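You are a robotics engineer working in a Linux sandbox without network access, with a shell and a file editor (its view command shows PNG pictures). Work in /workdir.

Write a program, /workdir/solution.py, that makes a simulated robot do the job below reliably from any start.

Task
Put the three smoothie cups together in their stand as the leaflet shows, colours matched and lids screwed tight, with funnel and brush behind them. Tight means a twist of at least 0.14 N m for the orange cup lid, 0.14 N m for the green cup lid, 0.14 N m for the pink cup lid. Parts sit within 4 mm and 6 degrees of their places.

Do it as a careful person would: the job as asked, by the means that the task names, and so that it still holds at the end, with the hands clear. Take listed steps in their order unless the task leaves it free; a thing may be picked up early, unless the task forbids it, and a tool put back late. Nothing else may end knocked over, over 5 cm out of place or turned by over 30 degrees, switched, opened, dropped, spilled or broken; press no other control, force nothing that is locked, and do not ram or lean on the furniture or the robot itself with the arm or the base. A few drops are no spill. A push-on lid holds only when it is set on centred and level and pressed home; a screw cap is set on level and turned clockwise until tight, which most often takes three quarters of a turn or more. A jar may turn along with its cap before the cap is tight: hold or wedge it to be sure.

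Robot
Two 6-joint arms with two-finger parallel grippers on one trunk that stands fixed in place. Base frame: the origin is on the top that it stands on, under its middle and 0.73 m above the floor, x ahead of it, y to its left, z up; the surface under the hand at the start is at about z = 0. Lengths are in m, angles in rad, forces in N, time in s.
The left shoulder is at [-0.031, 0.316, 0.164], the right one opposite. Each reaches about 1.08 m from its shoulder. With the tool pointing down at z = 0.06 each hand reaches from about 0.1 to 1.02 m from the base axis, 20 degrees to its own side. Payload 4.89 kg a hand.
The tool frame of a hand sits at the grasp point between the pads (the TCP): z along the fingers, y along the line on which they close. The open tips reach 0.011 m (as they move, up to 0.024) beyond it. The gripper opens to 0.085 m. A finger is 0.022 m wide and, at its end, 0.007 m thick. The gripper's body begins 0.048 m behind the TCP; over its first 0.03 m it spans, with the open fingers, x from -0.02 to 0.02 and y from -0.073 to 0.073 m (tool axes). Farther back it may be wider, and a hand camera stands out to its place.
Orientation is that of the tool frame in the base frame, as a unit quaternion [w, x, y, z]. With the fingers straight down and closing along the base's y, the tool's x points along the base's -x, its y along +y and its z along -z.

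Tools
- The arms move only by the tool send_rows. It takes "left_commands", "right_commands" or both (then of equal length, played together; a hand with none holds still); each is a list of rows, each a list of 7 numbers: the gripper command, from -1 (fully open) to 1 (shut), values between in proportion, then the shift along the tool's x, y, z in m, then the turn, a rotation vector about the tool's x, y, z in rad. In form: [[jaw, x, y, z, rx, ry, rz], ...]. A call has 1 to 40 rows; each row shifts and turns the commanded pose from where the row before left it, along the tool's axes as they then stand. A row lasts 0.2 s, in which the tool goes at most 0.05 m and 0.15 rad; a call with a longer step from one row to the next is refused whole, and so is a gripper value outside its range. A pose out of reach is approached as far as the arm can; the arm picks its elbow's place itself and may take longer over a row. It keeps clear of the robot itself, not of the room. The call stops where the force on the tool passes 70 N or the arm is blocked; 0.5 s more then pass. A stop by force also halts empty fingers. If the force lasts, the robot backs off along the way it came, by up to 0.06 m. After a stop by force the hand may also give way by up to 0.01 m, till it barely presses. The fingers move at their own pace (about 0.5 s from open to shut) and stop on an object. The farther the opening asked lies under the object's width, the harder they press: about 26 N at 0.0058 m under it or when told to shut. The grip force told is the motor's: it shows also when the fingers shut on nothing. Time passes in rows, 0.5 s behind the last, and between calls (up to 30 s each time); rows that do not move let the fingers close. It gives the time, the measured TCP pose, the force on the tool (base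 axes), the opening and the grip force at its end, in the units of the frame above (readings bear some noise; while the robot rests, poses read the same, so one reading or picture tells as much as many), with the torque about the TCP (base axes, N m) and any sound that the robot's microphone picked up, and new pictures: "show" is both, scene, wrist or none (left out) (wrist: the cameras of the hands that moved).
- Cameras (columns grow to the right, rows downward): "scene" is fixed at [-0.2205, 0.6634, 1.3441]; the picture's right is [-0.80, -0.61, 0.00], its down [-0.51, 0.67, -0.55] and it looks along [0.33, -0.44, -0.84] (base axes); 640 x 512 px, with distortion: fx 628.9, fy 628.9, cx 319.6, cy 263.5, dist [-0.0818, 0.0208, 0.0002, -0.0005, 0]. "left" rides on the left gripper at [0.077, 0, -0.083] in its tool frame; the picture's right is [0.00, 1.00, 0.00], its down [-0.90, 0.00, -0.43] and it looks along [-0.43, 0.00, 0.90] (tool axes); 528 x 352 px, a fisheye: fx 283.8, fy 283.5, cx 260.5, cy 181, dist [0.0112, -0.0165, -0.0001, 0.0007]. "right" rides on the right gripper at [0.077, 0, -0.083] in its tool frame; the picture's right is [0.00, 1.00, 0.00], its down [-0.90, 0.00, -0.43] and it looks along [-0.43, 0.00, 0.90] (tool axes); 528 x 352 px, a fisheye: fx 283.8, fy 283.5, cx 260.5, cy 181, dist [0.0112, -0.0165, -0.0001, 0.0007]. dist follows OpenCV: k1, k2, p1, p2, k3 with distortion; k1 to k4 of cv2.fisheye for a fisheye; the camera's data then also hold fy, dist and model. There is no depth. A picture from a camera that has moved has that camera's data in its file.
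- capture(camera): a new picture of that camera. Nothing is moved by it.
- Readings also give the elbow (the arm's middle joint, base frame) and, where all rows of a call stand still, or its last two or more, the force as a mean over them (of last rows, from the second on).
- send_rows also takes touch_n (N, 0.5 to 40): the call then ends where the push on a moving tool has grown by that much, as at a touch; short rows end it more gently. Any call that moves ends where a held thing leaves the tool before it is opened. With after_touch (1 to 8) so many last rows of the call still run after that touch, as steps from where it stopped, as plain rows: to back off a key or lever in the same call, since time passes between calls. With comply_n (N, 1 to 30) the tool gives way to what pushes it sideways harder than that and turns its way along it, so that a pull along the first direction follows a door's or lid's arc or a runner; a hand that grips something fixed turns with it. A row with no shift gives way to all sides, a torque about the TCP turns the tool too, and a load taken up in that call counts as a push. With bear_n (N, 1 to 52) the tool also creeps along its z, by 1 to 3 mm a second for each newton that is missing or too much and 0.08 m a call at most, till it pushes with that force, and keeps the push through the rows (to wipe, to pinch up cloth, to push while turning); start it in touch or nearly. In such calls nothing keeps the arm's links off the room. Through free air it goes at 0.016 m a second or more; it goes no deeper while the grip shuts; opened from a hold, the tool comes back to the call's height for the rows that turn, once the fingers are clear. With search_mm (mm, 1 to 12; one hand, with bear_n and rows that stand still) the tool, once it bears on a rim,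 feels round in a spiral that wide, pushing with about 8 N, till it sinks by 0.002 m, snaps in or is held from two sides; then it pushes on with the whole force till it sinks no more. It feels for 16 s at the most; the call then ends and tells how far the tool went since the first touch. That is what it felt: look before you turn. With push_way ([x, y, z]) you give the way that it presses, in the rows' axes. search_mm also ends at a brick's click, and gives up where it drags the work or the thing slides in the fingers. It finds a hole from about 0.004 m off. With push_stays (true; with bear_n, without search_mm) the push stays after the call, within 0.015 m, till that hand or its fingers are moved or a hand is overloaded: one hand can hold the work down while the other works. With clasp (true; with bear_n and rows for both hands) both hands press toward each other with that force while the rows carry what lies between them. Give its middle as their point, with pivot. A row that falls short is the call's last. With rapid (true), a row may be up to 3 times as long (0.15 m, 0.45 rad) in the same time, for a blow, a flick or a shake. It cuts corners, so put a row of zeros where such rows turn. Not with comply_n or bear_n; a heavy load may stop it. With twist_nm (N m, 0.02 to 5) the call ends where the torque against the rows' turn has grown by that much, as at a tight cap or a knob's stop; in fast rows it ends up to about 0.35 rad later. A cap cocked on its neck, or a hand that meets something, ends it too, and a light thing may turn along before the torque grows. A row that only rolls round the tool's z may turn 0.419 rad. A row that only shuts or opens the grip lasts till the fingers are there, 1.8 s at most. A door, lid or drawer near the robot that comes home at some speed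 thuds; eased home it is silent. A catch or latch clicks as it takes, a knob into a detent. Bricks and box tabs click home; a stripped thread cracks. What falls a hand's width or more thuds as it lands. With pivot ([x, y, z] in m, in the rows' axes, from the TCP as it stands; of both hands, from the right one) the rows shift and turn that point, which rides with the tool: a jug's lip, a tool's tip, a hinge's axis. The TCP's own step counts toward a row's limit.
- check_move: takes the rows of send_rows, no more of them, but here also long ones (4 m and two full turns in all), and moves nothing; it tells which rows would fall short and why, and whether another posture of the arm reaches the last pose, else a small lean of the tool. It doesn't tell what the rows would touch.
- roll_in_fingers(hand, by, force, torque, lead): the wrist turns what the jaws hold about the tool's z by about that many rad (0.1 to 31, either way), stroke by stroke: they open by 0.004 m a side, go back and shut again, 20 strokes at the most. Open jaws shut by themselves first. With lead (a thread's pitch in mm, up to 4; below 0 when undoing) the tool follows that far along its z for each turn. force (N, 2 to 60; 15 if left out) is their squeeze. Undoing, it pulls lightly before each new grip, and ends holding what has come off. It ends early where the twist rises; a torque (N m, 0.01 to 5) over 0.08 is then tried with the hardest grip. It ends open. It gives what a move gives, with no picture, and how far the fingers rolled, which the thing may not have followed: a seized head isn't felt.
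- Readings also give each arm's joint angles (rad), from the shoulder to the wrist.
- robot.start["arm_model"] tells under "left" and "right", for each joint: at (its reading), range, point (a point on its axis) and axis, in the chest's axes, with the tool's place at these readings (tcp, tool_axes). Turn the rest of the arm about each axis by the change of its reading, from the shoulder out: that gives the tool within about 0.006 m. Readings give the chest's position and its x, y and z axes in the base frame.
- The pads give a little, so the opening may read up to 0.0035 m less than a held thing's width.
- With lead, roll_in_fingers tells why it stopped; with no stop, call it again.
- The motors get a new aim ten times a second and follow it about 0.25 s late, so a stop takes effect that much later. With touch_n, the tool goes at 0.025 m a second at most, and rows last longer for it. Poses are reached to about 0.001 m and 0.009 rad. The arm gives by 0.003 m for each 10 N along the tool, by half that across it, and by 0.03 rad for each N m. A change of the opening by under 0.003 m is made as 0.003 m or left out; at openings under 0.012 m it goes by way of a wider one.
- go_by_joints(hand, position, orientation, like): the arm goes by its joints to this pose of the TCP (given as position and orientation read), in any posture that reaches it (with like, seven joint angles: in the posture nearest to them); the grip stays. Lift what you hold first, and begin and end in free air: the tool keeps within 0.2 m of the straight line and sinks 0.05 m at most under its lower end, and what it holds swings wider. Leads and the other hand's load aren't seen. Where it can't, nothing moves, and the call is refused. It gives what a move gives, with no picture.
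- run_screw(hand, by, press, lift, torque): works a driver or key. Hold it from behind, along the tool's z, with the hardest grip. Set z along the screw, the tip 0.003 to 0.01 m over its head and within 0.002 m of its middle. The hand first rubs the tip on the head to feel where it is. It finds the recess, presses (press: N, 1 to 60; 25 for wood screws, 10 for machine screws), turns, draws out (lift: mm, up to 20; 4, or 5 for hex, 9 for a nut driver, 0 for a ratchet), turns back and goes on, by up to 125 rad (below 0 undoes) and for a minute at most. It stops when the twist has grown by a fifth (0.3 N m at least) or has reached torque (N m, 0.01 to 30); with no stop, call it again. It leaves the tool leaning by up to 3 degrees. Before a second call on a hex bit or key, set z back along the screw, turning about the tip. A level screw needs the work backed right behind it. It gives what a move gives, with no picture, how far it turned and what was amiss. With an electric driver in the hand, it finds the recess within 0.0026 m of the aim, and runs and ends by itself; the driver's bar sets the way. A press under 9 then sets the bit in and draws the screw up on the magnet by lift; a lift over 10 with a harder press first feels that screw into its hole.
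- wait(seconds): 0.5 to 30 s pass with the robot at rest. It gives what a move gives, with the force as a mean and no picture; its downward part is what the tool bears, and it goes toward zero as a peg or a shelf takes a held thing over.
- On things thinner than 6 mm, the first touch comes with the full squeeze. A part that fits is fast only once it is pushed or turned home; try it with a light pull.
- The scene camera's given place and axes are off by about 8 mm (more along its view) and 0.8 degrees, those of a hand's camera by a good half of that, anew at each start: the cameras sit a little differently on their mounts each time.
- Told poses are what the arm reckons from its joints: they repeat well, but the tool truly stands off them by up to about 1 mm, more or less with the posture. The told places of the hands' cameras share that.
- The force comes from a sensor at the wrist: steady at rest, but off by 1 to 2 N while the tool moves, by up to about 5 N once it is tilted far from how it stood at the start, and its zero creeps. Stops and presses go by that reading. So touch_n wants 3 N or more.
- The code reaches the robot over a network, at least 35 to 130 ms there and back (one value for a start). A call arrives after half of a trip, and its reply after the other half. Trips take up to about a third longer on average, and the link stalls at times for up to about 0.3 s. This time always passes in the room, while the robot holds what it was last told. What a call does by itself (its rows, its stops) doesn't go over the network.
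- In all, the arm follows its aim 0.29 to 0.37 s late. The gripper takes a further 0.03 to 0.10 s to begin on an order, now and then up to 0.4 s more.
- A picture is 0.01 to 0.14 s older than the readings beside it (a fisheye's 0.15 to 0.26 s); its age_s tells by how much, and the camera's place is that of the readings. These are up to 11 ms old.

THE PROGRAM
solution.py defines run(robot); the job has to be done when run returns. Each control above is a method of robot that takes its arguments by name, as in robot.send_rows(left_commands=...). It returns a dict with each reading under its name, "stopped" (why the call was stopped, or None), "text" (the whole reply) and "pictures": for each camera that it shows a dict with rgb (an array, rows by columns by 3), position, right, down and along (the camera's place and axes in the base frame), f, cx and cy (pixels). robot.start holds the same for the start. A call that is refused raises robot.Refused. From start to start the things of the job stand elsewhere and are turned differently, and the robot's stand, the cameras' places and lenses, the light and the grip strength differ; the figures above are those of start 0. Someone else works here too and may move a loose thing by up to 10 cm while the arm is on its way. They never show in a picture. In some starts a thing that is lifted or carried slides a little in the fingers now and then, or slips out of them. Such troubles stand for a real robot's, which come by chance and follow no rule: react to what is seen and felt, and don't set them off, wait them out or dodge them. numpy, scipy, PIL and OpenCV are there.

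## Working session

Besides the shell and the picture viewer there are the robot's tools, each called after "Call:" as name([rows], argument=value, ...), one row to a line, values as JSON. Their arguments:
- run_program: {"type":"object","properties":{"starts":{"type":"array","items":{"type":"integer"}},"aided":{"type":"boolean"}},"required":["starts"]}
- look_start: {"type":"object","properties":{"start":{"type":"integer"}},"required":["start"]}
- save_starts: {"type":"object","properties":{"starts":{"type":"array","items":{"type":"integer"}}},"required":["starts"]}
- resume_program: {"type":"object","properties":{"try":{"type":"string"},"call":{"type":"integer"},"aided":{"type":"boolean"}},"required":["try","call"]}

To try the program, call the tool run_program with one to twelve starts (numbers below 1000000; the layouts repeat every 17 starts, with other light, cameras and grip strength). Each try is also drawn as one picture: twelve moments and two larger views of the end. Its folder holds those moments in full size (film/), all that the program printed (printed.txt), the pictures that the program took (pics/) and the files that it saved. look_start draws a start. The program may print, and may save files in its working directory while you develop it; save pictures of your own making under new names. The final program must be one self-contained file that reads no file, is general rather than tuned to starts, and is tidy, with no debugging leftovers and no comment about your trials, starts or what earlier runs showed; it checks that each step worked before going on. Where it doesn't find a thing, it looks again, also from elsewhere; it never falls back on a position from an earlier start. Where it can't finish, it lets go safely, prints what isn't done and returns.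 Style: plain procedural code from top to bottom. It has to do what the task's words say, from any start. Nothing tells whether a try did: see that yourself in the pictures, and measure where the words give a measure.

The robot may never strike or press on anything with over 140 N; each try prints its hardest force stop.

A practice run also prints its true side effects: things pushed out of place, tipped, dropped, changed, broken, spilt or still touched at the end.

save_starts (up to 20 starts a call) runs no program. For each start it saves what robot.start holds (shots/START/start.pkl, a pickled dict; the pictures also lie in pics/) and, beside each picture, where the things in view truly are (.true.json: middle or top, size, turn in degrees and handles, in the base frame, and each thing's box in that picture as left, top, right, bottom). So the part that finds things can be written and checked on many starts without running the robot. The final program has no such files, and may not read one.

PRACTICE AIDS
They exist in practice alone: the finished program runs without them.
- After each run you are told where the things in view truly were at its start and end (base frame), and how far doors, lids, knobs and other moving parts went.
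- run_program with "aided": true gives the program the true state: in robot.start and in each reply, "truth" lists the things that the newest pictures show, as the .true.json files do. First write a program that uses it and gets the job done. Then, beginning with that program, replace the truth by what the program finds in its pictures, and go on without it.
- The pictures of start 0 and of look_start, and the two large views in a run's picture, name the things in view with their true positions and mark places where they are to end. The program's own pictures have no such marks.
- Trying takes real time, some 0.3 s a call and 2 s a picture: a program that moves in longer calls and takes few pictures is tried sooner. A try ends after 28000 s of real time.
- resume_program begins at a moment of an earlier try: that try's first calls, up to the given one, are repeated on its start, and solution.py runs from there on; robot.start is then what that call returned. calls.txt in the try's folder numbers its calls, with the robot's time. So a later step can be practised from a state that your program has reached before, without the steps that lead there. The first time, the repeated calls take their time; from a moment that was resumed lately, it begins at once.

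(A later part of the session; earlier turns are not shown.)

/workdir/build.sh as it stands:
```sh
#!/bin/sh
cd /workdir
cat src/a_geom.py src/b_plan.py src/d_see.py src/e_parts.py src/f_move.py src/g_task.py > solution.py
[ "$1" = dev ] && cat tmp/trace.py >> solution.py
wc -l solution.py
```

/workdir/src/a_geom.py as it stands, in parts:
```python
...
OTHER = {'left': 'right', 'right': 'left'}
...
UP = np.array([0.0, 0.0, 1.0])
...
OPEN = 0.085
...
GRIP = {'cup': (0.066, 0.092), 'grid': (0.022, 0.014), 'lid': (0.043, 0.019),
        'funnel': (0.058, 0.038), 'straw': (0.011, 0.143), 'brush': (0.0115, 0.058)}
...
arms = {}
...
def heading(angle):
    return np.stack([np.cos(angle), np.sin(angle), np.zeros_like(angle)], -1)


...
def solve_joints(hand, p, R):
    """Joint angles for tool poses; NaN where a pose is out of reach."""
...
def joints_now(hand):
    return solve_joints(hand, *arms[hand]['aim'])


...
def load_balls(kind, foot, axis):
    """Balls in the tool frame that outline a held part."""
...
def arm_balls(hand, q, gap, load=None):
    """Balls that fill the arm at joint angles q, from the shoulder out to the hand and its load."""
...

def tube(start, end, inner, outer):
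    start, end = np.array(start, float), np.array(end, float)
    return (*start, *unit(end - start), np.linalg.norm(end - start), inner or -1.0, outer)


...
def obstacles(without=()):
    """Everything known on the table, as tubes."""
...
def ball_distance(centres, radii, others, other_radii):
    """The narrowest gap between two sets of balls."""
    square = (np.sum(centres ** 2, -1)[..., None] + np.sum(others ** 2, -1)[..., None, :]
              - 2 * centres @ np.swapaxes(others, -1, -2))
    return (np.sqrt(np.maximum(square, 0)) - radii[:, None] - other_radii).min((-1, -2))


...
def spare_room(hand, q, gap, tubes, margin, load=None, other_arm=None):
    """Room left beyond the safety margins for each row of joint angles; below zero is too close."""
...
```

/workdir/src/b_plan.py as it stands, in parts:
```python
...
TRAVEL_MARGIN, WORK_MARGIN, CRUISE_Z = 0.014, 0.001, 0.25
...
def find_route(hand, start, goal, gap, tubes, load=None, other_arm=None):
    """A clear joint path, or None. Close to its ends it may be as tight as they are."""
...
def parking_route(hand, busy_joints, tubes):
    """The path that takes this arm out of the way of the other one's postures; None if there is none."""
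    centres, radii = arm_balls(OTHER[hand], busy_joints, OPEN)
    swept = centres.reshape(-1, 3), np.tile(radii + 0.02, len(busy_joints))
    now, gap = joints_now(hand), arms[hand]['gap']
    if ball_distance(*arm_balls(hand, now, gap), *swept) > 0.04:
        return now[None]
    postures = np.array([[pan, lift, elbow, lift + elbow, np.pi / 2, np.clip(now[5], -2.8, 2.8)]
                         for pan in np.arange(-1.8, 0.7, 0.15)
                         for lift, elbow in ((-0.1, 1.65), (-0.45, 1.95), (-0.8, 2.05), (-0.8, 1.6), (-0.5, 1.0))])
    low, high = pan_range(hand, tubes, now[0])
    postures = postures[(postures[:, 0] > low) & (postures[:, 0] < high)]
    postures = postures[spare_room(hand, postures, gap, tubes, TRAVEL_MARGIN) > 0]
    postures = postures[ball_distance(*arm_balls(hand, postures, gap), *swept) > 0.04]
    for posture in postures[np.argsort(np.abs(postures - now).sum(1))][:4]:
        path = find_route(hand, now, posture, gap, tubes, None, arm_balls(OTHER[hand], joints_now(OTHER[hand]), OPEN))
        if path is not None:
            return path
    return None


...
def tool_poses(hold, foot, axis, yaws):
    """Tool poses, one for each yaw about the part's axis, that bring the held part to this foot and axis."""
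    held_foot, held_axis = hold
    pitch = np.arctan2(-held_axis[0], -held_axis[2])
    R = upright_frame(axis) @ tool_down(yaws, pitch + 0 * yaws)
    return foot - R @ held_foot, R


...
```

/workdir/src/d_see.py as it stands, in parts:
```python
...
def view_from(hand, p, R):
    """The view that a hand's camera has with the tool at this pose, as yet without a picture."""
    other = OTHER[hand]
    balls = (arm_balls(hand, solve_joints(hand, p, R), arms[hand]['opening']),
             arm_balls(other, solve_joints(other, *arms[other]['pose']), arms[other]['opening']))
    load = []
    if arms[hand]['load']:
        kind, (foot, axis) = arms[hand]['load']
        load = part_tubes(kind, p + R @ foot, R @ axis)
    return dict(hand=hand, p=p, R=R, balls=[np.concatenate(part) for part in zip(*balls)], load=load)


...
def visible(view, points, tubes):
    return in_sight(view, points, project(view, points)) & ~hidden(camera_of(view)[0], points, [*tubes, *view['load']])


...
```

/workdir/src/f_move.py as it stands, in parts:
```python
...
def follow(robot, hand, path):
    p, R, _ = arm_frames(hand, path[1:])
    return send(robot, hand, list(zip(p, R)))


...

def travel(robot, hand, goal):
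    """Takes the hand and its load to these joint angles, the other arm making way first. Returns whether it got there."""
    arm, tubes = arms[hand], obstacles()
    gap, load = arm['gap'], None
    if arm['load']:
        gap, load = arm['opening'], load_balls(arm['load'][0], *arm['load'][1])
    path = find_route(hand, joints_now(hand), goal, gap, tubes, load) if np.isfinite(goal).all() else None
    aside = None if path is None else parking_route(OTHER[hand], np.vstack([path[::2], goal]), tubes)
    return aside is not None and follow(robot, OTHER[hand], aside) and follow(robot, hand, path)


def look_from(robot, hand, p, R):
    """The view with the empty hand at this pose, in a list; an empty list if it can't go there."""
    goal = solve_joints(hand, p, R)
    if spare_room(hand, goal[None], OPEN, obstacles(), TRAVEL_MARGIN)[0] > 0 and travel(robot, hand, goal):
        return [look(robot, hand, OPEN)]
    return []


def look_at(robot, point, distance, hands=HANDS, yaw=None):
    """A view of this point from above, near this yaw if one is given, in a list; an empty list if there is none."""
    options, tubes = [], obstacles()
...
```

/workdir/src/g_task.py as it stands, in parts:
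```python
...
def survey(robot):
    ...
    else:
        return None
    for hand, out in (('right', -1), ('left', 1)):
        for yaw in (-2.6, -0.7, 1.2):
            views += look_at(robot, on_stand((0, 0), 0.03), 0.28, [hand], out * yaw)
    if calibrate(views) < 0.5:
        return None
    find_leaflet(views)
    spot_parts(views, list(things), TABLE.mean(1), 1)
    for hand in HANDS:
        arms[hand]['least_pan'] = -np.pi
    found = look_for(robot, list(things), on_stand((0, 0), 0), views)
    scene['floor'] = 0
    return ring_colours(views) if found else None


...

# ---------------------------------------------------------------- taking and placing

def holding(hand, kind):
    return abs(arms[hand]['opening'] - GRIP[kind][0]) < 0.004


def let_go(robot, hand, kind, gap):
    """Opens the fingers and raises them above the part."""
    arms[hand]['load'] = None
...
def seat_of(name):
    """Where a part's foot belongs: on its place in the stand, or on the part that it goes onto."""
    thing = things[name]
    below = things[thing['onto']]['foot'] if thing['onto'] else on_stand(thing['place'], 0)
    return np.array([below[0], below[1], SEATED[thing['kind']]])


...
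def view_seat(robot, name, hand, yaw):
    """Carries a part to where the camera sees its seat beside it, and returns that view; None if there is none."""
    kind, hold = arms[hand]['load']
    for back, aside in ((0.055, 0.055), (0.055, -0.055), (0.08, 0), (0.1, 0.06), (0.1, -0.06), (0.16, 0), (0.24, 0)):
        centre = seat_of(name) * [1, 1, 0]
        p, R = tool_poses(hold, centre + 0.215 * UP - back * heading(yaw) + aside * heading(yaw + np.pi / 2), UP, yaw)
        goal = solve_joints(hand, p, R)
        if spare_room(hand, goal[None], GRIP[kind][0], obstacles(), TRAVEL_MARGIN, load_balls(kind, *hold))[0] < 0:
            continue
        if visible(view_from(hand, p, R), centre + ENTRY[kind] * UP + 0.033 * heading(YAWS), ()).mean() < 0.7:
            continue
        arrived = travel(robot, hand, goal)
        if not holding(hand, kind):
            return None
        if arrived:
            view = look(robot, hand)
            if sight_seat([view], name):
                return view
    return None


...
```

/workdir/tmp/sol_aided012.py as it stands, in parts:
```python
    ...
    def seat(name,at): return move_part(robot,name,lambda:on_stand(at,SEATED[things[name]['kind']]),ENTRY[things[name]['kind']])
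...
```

```bash
cd /workdir && export OMP_NUM_THREADS=1 && python - <<'E'
import re
f=open('src/f_move.py').read()
old=f[f.index('def travel('):f.index('def look_from(')]
new='''def travel(robot, hand, goal):
    """Takes the hand to these joint angles. Returns whether it got there.

    A load goes round the other arm where it can; otherwise that arm makes way first.
    """
    arm, tubes = arms[hand], obstacles()
    if not np.isfinite(goal).all():
        return False
    gap, load = arm['gap'], None
    if arm['load']:
        gap, load = arm['opening'], load_balls(arm['load'][0], *arm['load'][1])
        if ball_distance(*arm_balls(hand, goal, gap, load), *other_arm_balls(hand)) > 0.04:
            path = find_route(hand, joints_now(hand), goal, gap, tubes, load, other_arm_balls(hand))
            if path is not None:
                return follow(robot, hand, path)
    path = find_route(hand, joints_now(hand), goal, gap, tubes, load)
    aside = None if path is None else parking_route(OTHER[hand], np.vstack([path[::2], goal]), tubes)
    return aside is not None and follow(robot, OTHER[hand], aside) and follow(robot, hand, path)


'''
open('src/f_move.py','w').write(f.replace(old,new))
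a=open('src/a_geom.py').read()
a=a.replace('''def tube(start, end, inner, outer):''','''def other_arm_balls(hand):
    other = OTHER[hand]
    return arm_balls(other, joints_now(other), arms[other]['opening'])


def tube(start, end, inner, outer):''')
open('src/a_geom.py','w').write(a)
b=open('src/b_plan.py').read()
b=b.replace("None, arm_balls(OTHER[hand], joints_now(OTHER[hand]), OPEN))","None, other_arm_balls(hand))")
open('src/b_plan.py','w').write(b)
d=open('src/d_see.py').read()
d=d.replace('''    other = OTHER[hand]
    balls = (arm_balls(hand, solve_joints(hand, p, R), arms[hand]['opening']),
             arm_balls(other, solve_joints(other, *arms[other]['pose']), arms[other]['opening']))
''','''    balls = arm_balls(hand, solve_joints(hand, p, R), arms[hand]['opening']), other_arm_balls(hand)
''')
open('src/d_see.py','w').write(d)
g=open('src/g_task.py').read()
old=g[g.index("    for back, aside in ((0.055"):g.index("        if visible(view_from(hand, p, R), centre")]
new='''    for back, aside in BESIDE_SEAT:
        centre = seat_of(name) * [1, 1, 0]
        p, R = tool_poses(hold, centre + 0.215 * UP - back * heading(yaw) + aside * heading(yaw + np.pi / 2), UP, yaw)
        goal, load = solve_joints(hand, p, R), load_balls(kind, *hold)
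        if spare_room(hand, goal[None], GRIP[kind][0], obstacles(), TRAVEL_MARGIN, load, other_arm_balls(hand))[0] < 0:
            continue
'''
g=g.replace(old,new)
g=g.replace('''# ---------------------------------------------------------------- taking and placing

''','''# ---------------------------------------------------------------- taking and placing

# Where a part is held while its seat is looked at: (back, aside) from the seat.
BESIDE_SEAT = ((0.055, 0.055), (0.055, -0.055), (0, 0.07), (0, -0.07), (-0.055, 0.055), (-0.055, -0.055),
               (0.08, 0), (-0.08, 0), (0.1, 0.06), (0.1, -0.06), (0.16, 0))


''')
open('src/g_task.py','w').write(g)
E
(python tmp/fake.py 0 2 4 6 8 10 12 14 16 > tmp/f1.txt & python tmp/fake.py 1 3 5 7 9 11 13 15 > tmp/f2.txt; wait); cat tmp/f1.txt tmp/f2.txt | cut -c1-400
```

```text
0 10s survey views 12 OK t 527 calls 364 views 89  
2 10s survey views 12 OK t 527 calls 363 views 89  
4 9s survey views 19 OK t 554 calls 386 views 96  
6 9s survey views 15 OK t 546 calls 374 views 92  
8 9s survey views 12 OK t 525 calls 365 views 89  
10 27s survey views 12 OK t 527 calls 364 views 88 view_seat@put_in_seat brush 
12 9s survey views 19 OK t 557 calls 385 views 96  
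14 10s survey views 15 OK t 582 calls 408 views 100  
16 9s survey views 12 OK t 537 calls 364 views 89  
1 9s survey views 12 OK t 532 calls 364 views 89  
3 10s survey views 12 OK t 526 calls 363 views 89  
5 10s survey views 12 OK t 535 calls 365 views 89  
7 8s survey views 15 OK t 537 calls 375 views 92  
9 9s survey views 14 OK t 547 calls 371 views 90 view_seat@put_in_seat third grid 
11 9s survey views 15 OK t 540 calls 374 views 92  
13 11s survey views 12 OK t 531 calls 366 views 89  
15 8s survey views 15 OK t 537 calls 374 views 92  
```

```bash
cd /workdir && ./build.sh dev
```

```text
1490 solution.py
```

Call:
run_program(starts=[0,1,10], aided=true)

```text
start 0: the program ran to its end; ended at 70 s after 38 calls; force stops 0; side effects: none; picture: runs/017_start0/film.png
truly, at the start (base frame, m): smoothie cup stand middle [0.284, 0.099, 0.026], turned -87.0 degrees; orange smoothie cup middle [0.411, 0.416, 0.063], turned -90.0 degrees; mixing grid middle [0.31, 0.526, 0.021], turned -90.0 degrees; orange smoothie straw middle [0.225, -0.131, 0.091], turned -96.0 degrees; green smoothie cup middle [0.411, 0.316, 0.063], turned -90.0 degrees; mixing grid middle [0.146, 0.299, 0.016], turned 156.0 degrees; green smoothie straw middle [0.211, -0.27, 0.091], turned -96.0 degrees; pink smoothie cup middle [0.41, 0.516, 0.063], turned -90.0 degrees; mixing grid middle [0.324, 0.411, 0.021], turned 60.0 degrees; pink smoothie straw middle [0.218, -0.201, 0.091], turned -96.0 degrees; filling funnel middle [0.256, 0.315, 0.032], turned -90.0 degrees; straw brush middle [0.204, -0.34, 0.082], turned -96.0 degrees; orange cup lid middle [0.308, -0.351, 0.024], turned -96.0 degrees; green cup lid middle [0.33, -0.142, 0.024], turned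 -96.0 degrees; pink cup lid middle [0.369, -0.251, 0.024], turned -96.0 degrees; smoothie cup leaflet middle [0.599, 0.078, 0.133], turned -88.0 degrees
truly, at the end (base frame, m): smoothie cup stand middle [0.284, 0.099, 0.026], turned -87.0 degrees; orange smoothie cup middle [0.411, 0.416, 0.063], turned -90.0 degrees; mixing grid middle [0.31, 0.526, 0.021], turned -90.0 degrees; orange smoothie straw middle [0.225, -0.131, 0.091], turned -96.0 degrees; green smoothie cup middle [0.411, 0.316, 0.063], turned -90.0 degrees; mixing grid middle [0.146, 0.299, 0.016], turned 156.0 degrees; green smoothie straw middle [0.211, -0.27, 0.091], turned -96.0 degrees; pink smoothie cup middle [0.41, 0.516, 0.063], turned -90.0 degrees; mixing grid middle [0.324, 0.411, 0.021], turned 60.0 degrees; pink smoothie straw middle [0.218, -0.201, 0.091], turned -96.0 degrees; filling funnel middle [0.256, 0.315, 0.032], turned -90.0 degrees; straw brush middle [0.204, -0.34, 0.082], turned -96.0 degrees; orange cup lid middle [0.308, -0.351, 0.024], turned -96.0 degrees; green cup lid middle [0.33, -0.142, 0.024], turned -96.0 degrees; pink cup lid middle [0.369, -0.251, 0.024], turned -96.0 degrees; smoothie cup leaflet middle [0.599, 0.078, 0.133], turned -88.0 degrees
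t 70 calls 38 views 12 CRASH     try: r = f(*a, **k)
             ~^^^^^^^^^
  File "solution.py", line 806, in find_part
    score = part_map(views, cells, name) * vacant(cells, name) * (np.linalg.norm((cells - centre)[..., :2], axis=-1) < radius)
                                                                                  ~~~~~~^~~~~~~~
ValueError: operands could not be broadcast together with shapes (290,760,3) (2,)

start 1: the program ran to its end; ended at 72 s after 38 calls; force stops 0; side effects: none; picture: runs/017_start1/film.png
truly, at the start (base frame, m): smoothie cup stand middle [0.289, 0.092, 0.026], turned -91.0 degrees; orange smoothie cup middle [0.371, 0.403, 0.063], turned 16.0 degrees; mixing grid middle [0.255, 0.525, 0.021], turned -90.0 degrees; orange smoothie straw middle [0.193, -0.117, 0.091], turned -92.0 degrees; green smoothie cup middle [0.355, 0.315, 0.063], turned -90.0 degrees; mixing grid middle [0.109, 0.284, 0.016], turned 90.0 degrees; green smoothie straw middle [0.189, -0.257, 0.091], turned -92.0 degrees; pink smoothie cup middle [0.355, 0.515, 0.063], turned -90.0 degrees; mixing grid middle [0.272, 0.406, 0.021], turned -5.0 degrees; pink smoothie straw middle [0.191, -0.187, 0.091], turned -92.0 degrees; filling funnel middle [0.226, 0.323, 0.032], turned 9.0 degrees; straw brush middle [0.186, -0.327, 0.082], turned -92.0 degrees; orange cup lid middle [0.291, -0.33, 0.024], turned -92.0 degrees; green cup lid middle [0.298, -0.12, 0.024], turned -92.0 degrees; pink cup lid middle [0.345, -0.227, 0.024], turned -92.0 degrees; smoothie cup fittings tray middle [0.285, -0.225, 0.025], turned -92.0 degrees
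truly, at the end (base frame, m): smoothie cup stand middle [0.289, 0.092, 0.026], turned -91.0 degrees; orange smoothie cup middle [0.371, 0.403, 0.063], turned 16.0 degrees; mixing grid middle [0.255, 0.525, 0.021], turned -90.0 degrees; orange smoothie straw middle [0.193, -0.117, 0.091], turned -92.0 degrees; green smoothie cup middle [0.355, 0.315, 0.063], turned -90.0 degrees; mixing grid middle [0.109, 0.284, 0.016], turned 90.0 degrees; green smoothie straw middle [0.189, -0.257, 0.091], turned -92.0 degrees; pink smoothie cup middle [0.355, 0.515, 0.063], turned -90.0 degrees; mixing grid middle [0.272, 0.406, 0.021], turned -5.0 degrees; pink smoothie straw middle [0.191, -0.187, 0.091], turned -92.0 degrees; filling funnel middle [0.226, 0.323, 0.032], turned 9.0 degrees; straw brush middle [0.186, -0.327, 0.082], turned -92.0 degrees; orange cup lid middle [0.291, -0.33, 0.024], turned -92.0 degrees; green cup lid middle [0.298, -0.12, 0.024], turned -92.0 degrees; pink cup lid middle [0.345, -0.227, 0.024], turned -92.0 degrees; smoothie cup leaflet middle [0.546, 0.095, 0.133], turned -89.0 degrees
t 71 calls 38 views 12 CRASH     try: r = f(*a, **k)
             ~^^^^^^^^^
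  File "solution.py", line 806, in find_part
    score = part_map(views, cells, name) * vacant(cells, name) * (np.linalg.norm((cells - centre)[..., :2], axis=-1) < radius)
                                                                                  ~~~~~~^~~~~~~~
ValueError: operands could not be broadcast together with shapes (290,760,3) (2,)

start 10: the program ran to its end; ended at 68 s after 38 calls; force stops 0; side effects: none; picture: runs/017_start10/film.png
truly, at the start (base frame, m): smoothie cup stand middle [0.335, 0.066, 0.026], turned 3.0 degrees; orange smoothie cup middle [0.411, 0.415, 0.063], turned -91.0 degrees; mixing grid middle [0.313, 0.527, 0.021], turned -91.0 degrees; orange smoothie straw middle [0.22, -0.124, 0.091], turned -95.0 degrees; green smoothie cup middle [0.409, 0.315, 0.063], turned -91.0 degrees; mixing grid middle [0.092, 0.315, 0.016], turned 179.0 degrees; green smoothie straw middle [0.207, -0.264, 0.091], turned -95.0 degrees; pink smoothie cup middle [0.413, 0.515, 0.063], turned -91.0 degrees; mixing grid middle [0.31, 0.397, 0.021], turned -91.0 degrees; pink smoothie straw middle [0.213, -0.194, 0.091], turned -95.0 degrees; filling funnel middle [0.254, 0.318, 0.032], turned -91.0 degrees; straw brush middle [0.2, -0.333, 0.082], turned -95.0 degrees; orange cup lid middle [0.305, -0.343, 0.024], turned -95.0 degrees; green cup lid middle [0.324, -0.134, 0.024], turned -95.0 degrees; pink cup lid middle [0.364, -0.243, 0.024], turned -95.0 degrees; smoothie cup parts tray middle [0.336, 0.417, 0.005], turned -91.0 degrees
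truly, at the end (base frame, m): smoothie cup stand middle [0.335, 0.066, 0.026], turned 3.0 degrees; orange smoothie cup middle [0.411, 0.415, 0.063], turned -91.0 degrees; orange smoothie straw middle [0.22, -0.124, 0.091], turned -95.0 degrees; green smoothie cup middle [0.409, 0.315, 0.063], turned -91.0 degrees; mixing grid middle [0.092, 0.315, 0.016], turned 179.0 degrees; green smoothie straw middle [0.207, -0.264, 0.091], turned -95.0 degrees; pink smoothie cup middle [0.413, 0.515, 0.063], turned -91.0 degrees; mixing grid middle [0.31, 0.397, 0.021], turned -91.0 degrees; pink smoothie straw middle [0.213, -0.194, 0.091], turned -95.0 degrees; filling funnel middle [0.254, 0.318, 0.032], turned -91.0 degrees; straw brush middle [0.2, -0.333, 0.082], turned -95.0 degrees; orange cup lid middle [0.305, -0.343, 0.024], turned -95.0 degrees; green cup lid middle [0.324, -0.134, 0.024], turned -95.0 degrees; pink cup lid middle [0.364, -0.243, 0.024], turned -95.0 degrees; smoothie cup leaflet middle [0.593, 0.18, 0.133], turned -90.0 degrees; smoothie cup fittings tray middle [0.305, -0.238, 0.025], turned -95.0 degrees
t 68 calls 38 views 12 CRASH     try: r = f(*a, **k)
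             ~^^^^^^^^^
  File "solution.py", line 806, in find_part
    score = part_map(views, cells, name) * vacant(cells, name) * (np.linalg.norm((cells - centre)[..., :2], axis=-1) < radius)
                                                                                  ~~~~~~^~~~~~~~
ValueError: operands could not be broadcast together with shapes (290,760,3) (2,)
```

```bash
cd /workdir && export OMP_NUM_THREADS=1 && grep -n "TABLE" src/*.py && sed -i 's/spot_parts(views, list(things), TABLE.mean(1), 1)/spot_parts(views, list(things), on_stand((0, 0), 0), 1)/' src/g_task.py && ls runs/017_start0 && cut -c1-170 runs/017_start0/trace.txt | head -90
```

```text
src/e_parts.py:5:TABLE = np.array([[0, 0.58], [-0.7, 0.82]])
src/e_parts.py:65:    cells = table_cells(*np.clip(centre[:2, None] + [-radius - 0.05, radius + 0.05], TABLE[:, :1], TABLE[:, 1:])) + TRAY_Z * UP
src/g_task.py:61:    spot_parts(views, list(things), TABLE.mean(1), 1)
calls.txt
film
film.png
log.pkl
pics
printed.txt
solution.py
trace.txt
survey 
  travel left [0.0947 0.0411 1.4856 0.9288 1.5174 0.0782]
    #1 t3 l x13  at [0.4001, 0.24, 0.3506] err [0.1, -0.0, 0.6] F [0.6, -1.3, 0.5] gap 0.0853  
  travel  -> True  0.0s
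  #2 t4 l x2  at [0.3999, 0.2398, 0.3506] err [-0.1, -0.2, 0.6] F [0.4, -1.1, 0.5] gap 0.0853  
  VIEW 0
  travel left [-0.0409 -0.4716 1.9008 1.4208 1.3710 1.5282]
    #4 t8 l x14  at [0.3602, 0.25, 0.3593] err [0.2, -0.0, -0.7] F [0.6, 0.3, -0.1] gap 0.0853  
  travel  -> True  0.0s
  #5 t9 l x2  at [0.3602, 0.2499, 0.3594] err [0.2, -0.1, -0.6] F [0.4, 0.5, -0.2] gap 0.0853  
  VIEW 1
  travel left [0.3546 -0.2048 1.7533 1.4304 1.7326 -0.9358]
    #7 t15 l x25  at [0.3802, 0.2003, 0.3407] err [0.2, 0.3, 0.7] F [0.0, 0.3, -0.6] gap 0.0853  
  travel  -> True  0.0s
  #8 t16 l x2  at [0.3801, 0.2003, 0.3407] err [0.1, 0.3, 0.7] F [0.0, 0.3, -0.4] gap 0.0853  
  VIEW 2
  travel right [0.0951 0.0412 1.4855 0.9288 1.5171 0.0786]
    #10 t19 r x9  at [0.4001, -0.2403, 0.3496] err [0.1, -0.3, -0.4] F [-0.2, -0.8, -1.3] gap 0.0853  
  travel  -> True  0.0s
  #11 t20 r x2  at [0.4003, -0.2404, 0.3495] err [0.3, -0.4, -0.5] F [-0.2, -1.3, -1.3] gap 0.0853  
  VIEW 3
  travel right [-0.0402 -0.4714 1.9007 1.4211 1.3710 1.5289]
    #13 t24 r x14  at [0.3602, -0.2502, 0.3601] err [0.2, -0.2, 0.1] F [0.3, 0.1, 0.1] gap 0.0853  
  travel  -> True  0.0s
  #14 t25 r x2  at [0.3603, -0.2501, 0.3602] err [0.3, -0.1, 0.2] F [0.5, -0.3, 0.1] gap 0.0853  
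  VIEW 4
  travel right [0.3551 -0.2045 1.7530 1.4303 1.7325 -0.9353]
    #16 t30 r x25  at [0.3796, -0.1997, 0.3401] err [-0.4, 0.3, 0.1] F [0.0, -0.7, 0.1] gap 0.0853  
  travel  -> True  0.0s
  #17 t32 r x2  at [0.3794, -0.1998, 0.3402] err [-0.6, 0.2, 0.2] F [0.1, -0.8, 0.3] gap 0.0853  
  VIEW 5
  calibrate (view0,view1,view2,view3,view4,view5) -> 0.945  2.9s
  look_at [0.2838 0.0991 0.0300] 0.280 (right) 2.600
    travel right [0.9734 0.1717 1.6402 1.8269 1.7702 -1.6461]
      #19 t36 l x4  at [0.4849, 0.2205, 0.3524] err [0.7, 0.3, -0.7] F [-0.5, 0.2, -0.4] gap 0.0853  
      #20 t39 r x14  at [0.3019, 0.0891, 0.2547] err [0.0, 0.4, 1.2] F [0.6, 0.3, 1.1] gap 0.0853  
    travel  -> True  0.0s
    #21 t40 r x2  at [0.3021, 0.0889, 0.2549] err [0.2, 0.2, 1.4] F [0.4, 0.4, 0.9] gap 0.0853  
    VIEW 6
  look_at  -> (view6)  0.1s
  look_at [0.2838 0.0991 0.0300] 0.280 (right) 0.700
    travel right [0.9178 0.2169 1.5302 1.5487 1.5446 0.1298]
      #23 t45 r x16  at [0.2693, 0.0837, 0.2533] err [0.3, -0.7, -0.2] F [0.4, -0.2, -0.5] gap 0.0853  
    travel  -> True  0.0s
    #24 t46 r x2  at [0.2694, 0.0838, 0.2533] err [0.4, -0.6, -0.2] F [0.1, -0.3, -0.3] gap 0.0853  
    VIEW 7
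  look_at  -> (view7)  0.1s
  look_at [0.2838 0.0991 0.0300] 0.280 (right) -1.200
    travel right [0.8777 0.1293 1.7043 1.9038 1.3834 1.9315]
      #26 t50 r x16  at [0.2731, 0.1181, 0.2537] err [-0.2, 0.9, 0.2] F [-0.2, -0.6, -0.3] gap 0.0853  
    travel  -> True  0.0s
    #27 t51 r x2  at [0.2735, 0.118, 0.2536] err [0.2, 0.8, 0.1] F [-0.4, -0.4, -0.8] gap 0.0853  
    VIEW 8
  look_at  -> (view8)  0.1s
  look_at [0.2838 0.0991 0.0300] 0.280 (left) -2.600
    travel left [0.6705 -0.2902 2.0995 1.9295 1.7310 -2.2190]
      #29 t54 r x10  at [0.4052, -0.104, 0.3538] err [-1.1, -0.1, 0.7] F [-0.1, 0.5, -0.1] gap 0.0853  
      #30 t58 l x18  at [0.304, 0.1045, 0.2527] err [0.1, -0.0, -0.8] F [-0.6, 1.3, -0.4] gap 0.0853  
    travel  -> True  0.1s
    #31 t59 l x2  at [0.3039, 0.1045, 0.2528] err [-0.0, -0.0, -0.7] F [-0.8, 1.4, -0.5] gap 0.0853  
    VIEW 9
  look_at  -> (view9)  0.1s
  look_at [0.2838 0.0991 0.0300] 0.280 (left) -0.700
    travel left [0.6236 -0.2083 1.9576 1.5518 1.6028 -0.1587]
      #33 t64 l x18  at [0.2691, 0.1143, 0.2534] err [0.1, 0.4, -0.1] F [-0.2, -0.5, 0.1] gap 0.0853  
    travel  -> True  0.0s
    #34 t65 l x2  at [0.2691, 0.1143, 0.2533] err [0.1, 0.4, -0.2] F [-0.2, -0.6, 0.0] gap 0.0853  
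    VIEW 10
  look_at  -> (view10)  0.1s
  look_at [0.2838 0.0991 0.0300] 0.280 (left) 1.200
    travel left [0.5367 -0.3056 2.0792 1.7763 1.3708 1.5841]
      #36 t69 l x16  at [0.274, 0.081, 0.254] err [0.7, -0.0, 0.5] F [-0.3, 0.1, 0.1] gap 0.0853  
    travel  -> True  0.0s
    #37 t70 l x2  at [0.2741, 0.0809, 0.2539] err [0.8, -0.1, 0.4] F [-0.4, -0.1, 0.0] gap 0.0853  
    VIEW 11
  look_at  -> (view11)  0.1s
  calibrate (view0,view1,view2,view3,view4,view5,view6) -> 0.931  3.3s
Traceback (most recent call last):
  File "solution.py", line 1486, in run
    try: _run(R)
         ~~~~^^^
  File "solution.py", line 1415, in run
    colours = survey(robot)
  File "solution.py", line 1443, in g
    try: r = f(*a, **k)
             ~^^^^^^^^^
  File "solution.py", line 1063, in survey
    spot_parts(views, list(things), TABLE.mean(1), 1)
    ~~~~~~~~~~^^^^^^^^^^^^^^^^^^^^^^^^^^^^^^^^^^^^^^^
  File "solution.py", line 1016, in spot_parts
```

```bash
cd /workdir && ./build.sh dev
```

```text
1490 solution.py
```

Call:
run_program(starts=[0], aided=true)

```text
start 0: the program ran to its end; ended at 715 s after 436 calls; force stops 0; side effects: none; picture: runs/018_start0/film.png
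truly, at the start (base frame, m): smoothie cup stand middle [0.284, 0.099, 0.026], turned -87.0 degrees; orange smoothie cup middle [0.411, 0.416, 0.063], turned -90.0 degrees; mixing grid middle [0.31, 0.526, 0.021], turned -90.0 degrees; orange smoothie straw middle [0.225, -0.131, 0.091], turned -96.0 degrees; green smoothie cup middle [0.411, 0.316, 0.063], turned -90.0 degrees; mixing grid middle [0.146, 0.299, 0.016], turned 156.0 degrees; green smoothie straw middle [0.211, -0.27, 0.091], turned -96.0 degrees; pink smoothie cup middle [0.41, 0.516, 0.063], turned -90.0 degrees; mixing grid middle [0.324, 0.411, 0.021], turned 60.0 degrees; pink smoothie straw middle [0.218, -0.201, 0.091], turned -96.0 degrees; filling funnel middle [0.256, 0.315, 0.032], turned -90.0 degrees; straw brush middle [0.204, -0.34, 0.082], turned -96.0 degrees; orange cup lid middle [0.308, -0.351, 0.024], turned -96.0 degrees; green cup lid middle [0.33, -0.142, 0.024], turned -96.0 degrees; pink cup lid middle [0.369, -0.251, 0.024], turned -96.0 degrees; smoothie cup leaflet middle [0.599, 0.078, 0.133], turned -88.0 degrees
truly, at the end (base frame, m): smoothie cup stand middle [0.285, 0.1, 0.026], turned -87.0 degrees; orange smoothie cup middle [0.264, 0.189, 0.073], turned -148.0 degrees; orange smoothie straw middle [0.264, 0.189, 0.107], turned -65.0 degrees; green smoothie cup middle [0.269, 0.099, 0.073], turned -160.0 degrees; green smoothie straw middle [0.268, 0.099, 0.107], turned -36.0 degrees; pink smoothie cup middle [0.274, 0.009, 0.073], turned -147.0 degrees; pink smoothie straw middle [0.273, 0.008, 0.107], turned -79.0 degrees; filling funnel middle [0.334, 0.148, 0.042], turned -88.0 degrees; straw brush middle [0.34, 0.058, 0.092], turned -51.0 degrees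; orange cup lid middle [0.264, 0.189, 0.137], turned -108.0 degrees; green cup lid middle [0.269, 0.099, 0.137], turned -151.0 degrees; pink cup lid middle [0.274, 0.009, 0.137], turned -137.0 degrees; smoothie cup leaflet middle [0.599, 0.078, 0.133], turned -88.0 degrees; smoothie cup fittings tray middle [0.309, -0.245, 0.025], turned -96.0 degrees; smoothie cup parts tray middle [0.336, 0.416, 0.005], turned -90.0 degrees
All parts are in place and the lids are tight.
t 715 calls 436 views 100 again:second grid:True | take@move_part second grid
```

View /workdir/runs/018_start0/film.png

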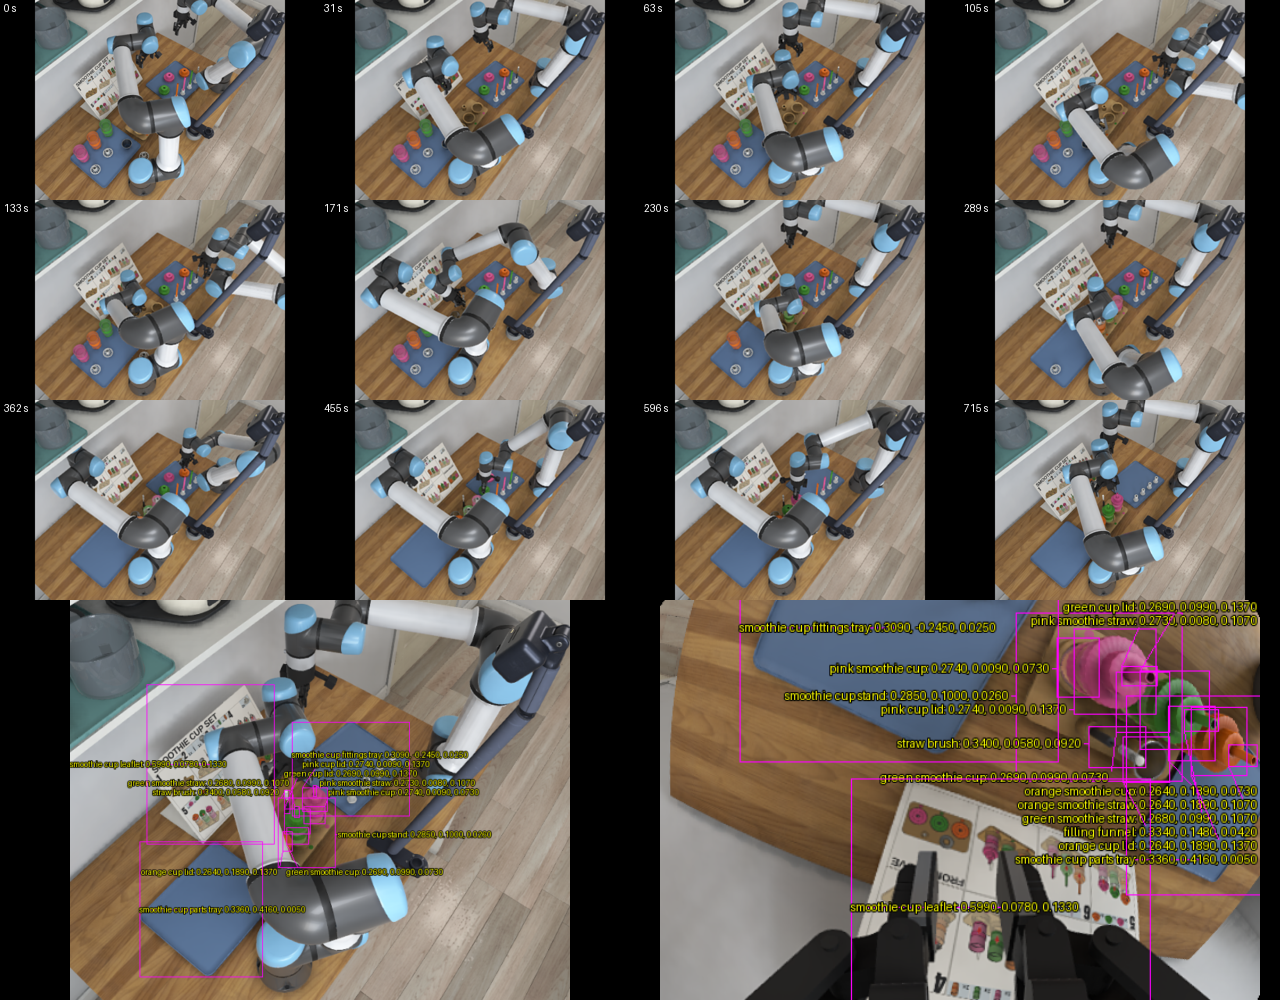

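```bash
cd /workdir && cat runs/018_start0/printed.txt | head; grep -n "move_part\|find_again\|take  ->" runs/018_start0/trace.txt | cut -c1-150 | head -70
```

```text
All parts are in place and the lids are tight.
t 715 calls 436 views 100 again:second grid:True | take@move_part second grid
137:move_part funnel
154:  take  -> True  0.4s
193:move_part  -> left  2.1s
194:move_part brush
216:  take  -> True  0.3s
255:move_part  -> right  1.7s
256:move_part pink cup
275:  take  -> True  0.4s
314:move_part  -> left  2.2s
315:move_part green cup
332:  take  -> True  0.3s
371:move_part  -> left  2.1s
374:move_part orange cup
390:  take  -> True  0.3s
429:move_part  -> left  1.9s
430:move_part first grid
446:  take  -> True  0.3s
489:move_part  -> left  1.7s
490:move_part second grid
499:    find_again second grid [0.3093 0.5258 0.0050] (view46)
501:    find_again  -> True  0.1s
502:  take  -> False  0.2s
517:  take  -> True  0.2s
560:move_part  -> left  2.0s
561:move_part third grid
576:  take  -> True  0.2s
619:move_part  -> left  1.6s
620:move_part orange lid
638:  take  -> True  0.3s
681:move_part  -> right  2.1s
739:move_part green lid
757:  take  -> True  0.4s
800:move_part  -> right  2.0s
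858:move_part pink lid
873:  take  -> True  0.2s
916:move_part  -> right  1.8s
973:move_part orange straw
996:  take  -> True  0.4s
1039:move_part  -> right  1.8s
1040:move_part green straw
1060:  take  -> True  0.3s
1103:move_part  -> right  1.6s
1104:move_part pink straw
1121:  take  -> True  0.2s
1164:move_part  -> right  1.6s
```

```bash
cd /workdir && sed -n '490,504p;682,738p' runs/018_start0/trace.txt | cut -c1-210; sed -n '88,136p' runs/018_start0/trace.txt | grep find_part | cut -c1-50,75-200
```

```text
move_part second grid
  plan_transfer second grid [0.2669 0.0986 0.1070] 0.023 () -> ((left,0.000,1.047,5.760),M)  0.3s
  take second grid left 0.000 1.047
    travel left [-0.9187 -0.4832 2.6096 2.1264 1.5708 0.1285]
      #174 t295 l x21  at [0.3091, 0.5261, 0.0928] err [-0.2, 0.3, 1.1] F [-1.1, -0.3, 0.1] gap 0.0300  
    travel  -> True  0.0s
    #175 t296 l x2  at [0.3091, 0.526, 0.0927] err [-0.2, 0.2, 1.0] F [-0.9, -0.4, -0.2] gap 0.0440  
    VIEW 46
    find_part (view46) second grid [0.3093 0.5258 0.0050] 0.012 -> (0.000,[0.3117 0.5179 0.0050])  0.1s
    find_again second grid [0.3093 0.5258 0.0050] (view46)
      find_part (view46) second grid [0.3093 0.5258 0.0050] 0.130 -> (0.638,[0.2440 0.4887 0.0050])  0.1s
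    find_again  -> True  0.1s
  take  -> False  0.2s
  plan_transfer second grid [0.2669 0.0986 0.1070] 0.023 () -> ((left,-0.300,0.262,5.760),M)  0.3s
  take second grid left -0.300 0.262
screw_lid orange lid right
  travel right [1.0388 0.3702 1.5137 1.8839 1.5708 -2.8000]
    #238 t394 r x24  at [0.2615, 0.1886, 0.1969] err [-0.7, 0.6, -0.7] F [-0.2, -0.2, 0.4] gap 0.0556  
  travel  -> True  0.0s
  #239 t395 r x2  at [0.2614, 0.1886, 0.1968] err [-0.8, 0.6, -0.8] F [0.1, -0.3, 0.2] gap 0.0603  
  VIEW 62
      fit stand share 0.48 moved [0.7 0.6 0. ]
    refit_stand (view62) -> True  0.1s
    fit lid share 0.68 moved [ 1.  -0.1  0.2]
  sight_lid view62 orange lid -> True  0.2s
  #241 t396 r x3  at [0.2637, 0.188, 0.1631] err [0.3, -0.3, 0.4] F [0.3, -0.4, 0.0] gap 0.0603  
  #242 t398 r x2  at [0.2636, 0.188, 0.1633] err [0.2, -0.3, 0.6] F [-0.1, -0.1, 0.3] gap 0.0440  
  #243 t400 r x3  at [0.264, 0.1889, 0.1601] err [0.6, 0.6, 7.9] F [-2.4, -1.2, 16.6] gap 0.0440  
  #244 t401 r x2  at [0.2641, 0.189, 0.16] err [0.1, 0.1, 5.5] F [-2.1, -1.5, 28.0] gap 0.0440  
  #245 t402 r x1  at [0.2643, 0.1892, 0.1599] err [0.2, 0.2, 2.1] F [-2.6, -2.2, 32.5] gap 0.0440  
    #246 t410 r x37 twist_nm at [0.2637, 0.1899, 0.1566] err [-0.4, 0.9, 2.3] F [-3.5, -0.4, 32.6] gap 0.0440  
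  twist right 5.600 0.149 -> 5.517  0.0s
  #247 t411 r x2  at [0.2635, 0.1898, 0.1567] err [-0.6, 0.8, -7.3] F [-0.9, 1.4, 13.2] gap 0.0440  
  #248 t412 r x1  at [0.2637, 0.1895, 0.1568] err [0.2, -0.3, -3.8] F [-1.2, 1.6, 4.4] gap 0.0440  
  #249 t414 r x2  at [0.2637, 0.1894, 0.1568] err [0.2, -0.4, -3.8] F [0.1, -0.1, 0.0] gap 0.0603  
  #250 t415 r x2  at [0.2641, 0.1885, 0.2036] err [0.6, -1.3, -6.0] F [0.0, -0.3, -0.4] gap 0.0603  
  #251 t416 r x2  at [0.2639, 0.1885, 0.2035] err [-0.2, 0.0, -0.1] F [0.0, -0.3, -0.3] gap 0.0603  
  VIEW 63
      fit stand share 0.54 moved [0.4 0.3 0. ]
    refit_stand (view63) -> True  0.1s
    fit lid share 0.74 moved [ 0.3  0.2 -4.1]
  sight_lid view63 orange lid -> True  0.2s
  travel right [1.0370 0.3761 1.5158 1.8919 1.5708 -2.8000]
    #253 t425 r x40  at [0.2638, 0.1886, 0.1961] err [-0.2, -0.2, 1.2] F [0.1, -0.2, 0.0] gap 0.0603  
    #254 t427 r x6  at [0.2635, 0.1885, 0.1948] err [-0.5, -0.3, 1.1] F [-0.5, -0.2, -0.1] gap 0.0603  
  travel  -> True  0.0s
  #255 t428 r x2  at [0.2635, 0.1884, 0.1948] err [-0.5, -0.4, 1.1] F [-0.1, 0.2, 0.0] gap 0.0603  
  VIEW 64
      fit stand share 0.47 moved [-0.  -0.6  0. ]
    refit_stand (view64) -> True  0.1s
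    fit lid share 0.67 moved [0.5 0.3 0.7]
  sight_lid view64 orange lid -> True  0.2s
  #257 t430 r x3  at [0.2652, 0.1886, 0.1591] err [0.8, 0.1, -0.3] F [0.5, 0.1, 0.4] gap 0.0603  
  #258 t432 r x2  at [0.265, 0.1887, 0.1594] err [0.6, 0.2, 0.0] F [0.2, 0.0, 0.3] gap 0.0428  
  #259 t433 r x3  at [0.265, 0.1894, 0.1592] err [0.6, 0.9, 10.3] F [-2.1, -1.7, 23.7] gap 0.0428  
  #260 t434 r x1  at [0.2652, 0.1899, 0.1567] err [0.2, 0.5, 1.0] F [-1.9, -3.4, 25.4] gap 0.0424  
  #261 t435 r x1  at [0.2652, 0.1897, 0.1567] err [0.2, 0.3, 4.0] F [-2.6, -2.3, 30.5] gap 0.0424  
    #262 t439 r x37 twist_nm at [0.2637, 0.1883, 0.1556] err [-1.3, -1.1, 6.4] F [0.2, -2.3, 1.6] gap 0.0424 stopped in row 17 (right hand): the torque grew by the amount asked; the commanded pose is 
  twist right 5.600 0.149 -> 2.313  0.0s
  #263 t440 r x3  at [0.2635, 0.1883, 0.1553] err [-0.2, 0.0, 10.7] F [-2.0, -6.8, 25.1] gap 0.0424  
  #264 t441 r x1  at [0.2636, 0.1882, 0.1552] err [0.1, -0.1, 3.9] F [-3.4, -8.0, 33.6] gap 0.0424  
    #265 t442 r x15 twist_nm at [0.2633, 0.1884, 0.1556] err [-0.2, 0.1, 4.6] F [0.4, -1.1, 2.1] gap 0.0424 stopped in row 3 (right hand): the torque grew by the amount asked; the commanded pose is  
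  twist right 0.540 0.035 -> 0.025  0.0s
  #266 t444 r x2  at [0.2633, 0.1884, 0.1555] err [0.0, 0.0, -0.1] F [0.1, 0.0, 0.2] gap 0.0601  
  #267 t445 r x2  at [0.2631, 0.1882, 0.2038] err [-0.2, -0.2, -0.8] F [0.1, -0.3, -0.6] gap 0.0601  
  #268 t446 r x2  at [0.2632, 0.1884, 0.2036] err [-0.1, 0.0, -1.0] F [0.3, -0.1, -0.4] gap 0.0601  
  VIEW 65
      fit stand share 0.65 moved [-0.6 -0.   0. ]
    refit_stand (view65) -> True  0.1s
    fit lid share 0.73 moved [-1.4 -0.1 -1.9]
  sight_lid view65 orange lid -> True  0.2s
screw_lid  -> True  1.0s
  find_part (view0,view1,view2,view3,view4,view5,v 0.0992 0.0000] 1 -> (0.315,[0.4101 0.4163 0.0050])  1.2s
  find_part (view0,view1,view2,view3,view4,view5,v0.0992 0.0000] 1 -> (0.436,[0.4103 0.3162 0.0050])  1.3s
  find_part (view0,view1,view2,view3,view4,view5,v.0992 0.0000] 1 -> (0.269,[0.4094 0.5165 0.0050])  1.2s
  find_part (view0,view1,view2,view3,view4,view5,v92 0.0000] 1 -> (0.544,[0.2011 -0.3412 0.0000])  1.2s
  find_part (view0,view1,view2,view3,view4,view5,v992 0.0000] 1 -> (0.781,[0.2552 0.3154 0.0050])  0.6s
  find_part (view0,view1,view2,view3,view4,view5,v 0.0992 0.0000] 1 -> (0.749,[0.3229 0.4108 0.0050])  1.2s
  find_part (view0,view1,view2,view3,view4,view5,v0 0.0992 0.0000] 1 -> (0.708,[0.3093 0.5263 0.0050])  1.1s
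  find_part (view0,view1,view2,view3,view4,view5,v 0.0992 0.0000] 1 -> (0.342,[0.1451 0.2995 0.0000])  1.0s
    find_part (view0,view1,view2,view3,view4,view5 -0.1000 0.0200] 0.250 -> (0.008,[0.1797 -0.1866 0.0050])  1.1s
    find_part (view0,view1,view2,view3,view4,view5 0.3800 0.0200] 0.250 -> (0.005,[0.3555 0.4547 0.0000])  0.9s
    find_part (view0,view1,view2,view3,view4,view5 -0.2600 0.0200] 0.250 -> (0.009,[0.3316 -0.2407 0.0050])  1.0s
    find_part (view0,view1,view2,view3,view4,view5 0.5400 0.0200] 0.250 -> (0.335,[0.4097 0.5168 0.0050])  0.7s
```

```bash
cd /workdir && python - <<'E'
import pickle,numpy as np
L=pickle.load(open('runs/018_start0/log.pkl','rb'))
print(L[46]['truth'][0])
for t in L[46]['truth']: print(t['name'],t['centre'])
print(L[46]['things']['second grid'])
print([ (t['name'],t['centre'],{k:v for k,v in t.items() if k not in('name','centre','size','yaw','foot_top_z','box','boxes')}) for t in L[-1]['truth']][:4])
E
```

```text
{'name': 'smoothie cup stand', 'centre': [0.284, 0.099, 0.026], 'size': [0.27, 0.152, 0.051], 'yaw': -87.0, 'tilt': 0, 'foot_top_z': [0.0, 0.051]}
smoothie cup stand [0.284, 0.099, 0.026]
orange smoothie cup [0.262, 0.188, 0.073]
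mixing grid [0.245, 0.489, 0.021]
orange smoothie straw [0.225, -0.131, 0.091]
green smoothie cup [0.267, 0.098, 0.073]
mixing grid [0.146, 0.299, 0.016]
green smoothie straw [0.211, -0.27, 0.091]
pink smoothie cup [0.272, 0.009, 0.073]
mixing grid [0.262, 0.187, 0.123]
pink smoothie straw [0.218, -0.201, 0.091]
filling funnel [0.334, 0.148, 0.042]
straw brush [0.34, 0.057, 0.092]
orange cup lid [0.308, -0.351, 0.024]
green cup lid [0.33, -0.142, 0.024]
pink cup lid [0.369, -0.251, 0.024]
smoothie cup parts tray [0.336, 0.416, 0.005]
{'kind': 'grid', 'colour': 'white', 'foot': array([0.30926226, 0.52580893, 0.005     ]), 'axis': array([0., 0., 1.]), 'seated': False, 'place': None, 'onto': 'green cup', 'loose': False}
[('smoothie cup stand', [0.285, 0.1, 0.026], {'tilt': 0}), ('orange smoothie cup', [0.264, 0.189, 0.073], {'tilt': 0}), ('mixing grid', [0.27, 0.099, 0.123], {'tilt': 0}), ('orange smoothie straw', [0.264, 0.189, 0.107], {'tilt': 0})]
```

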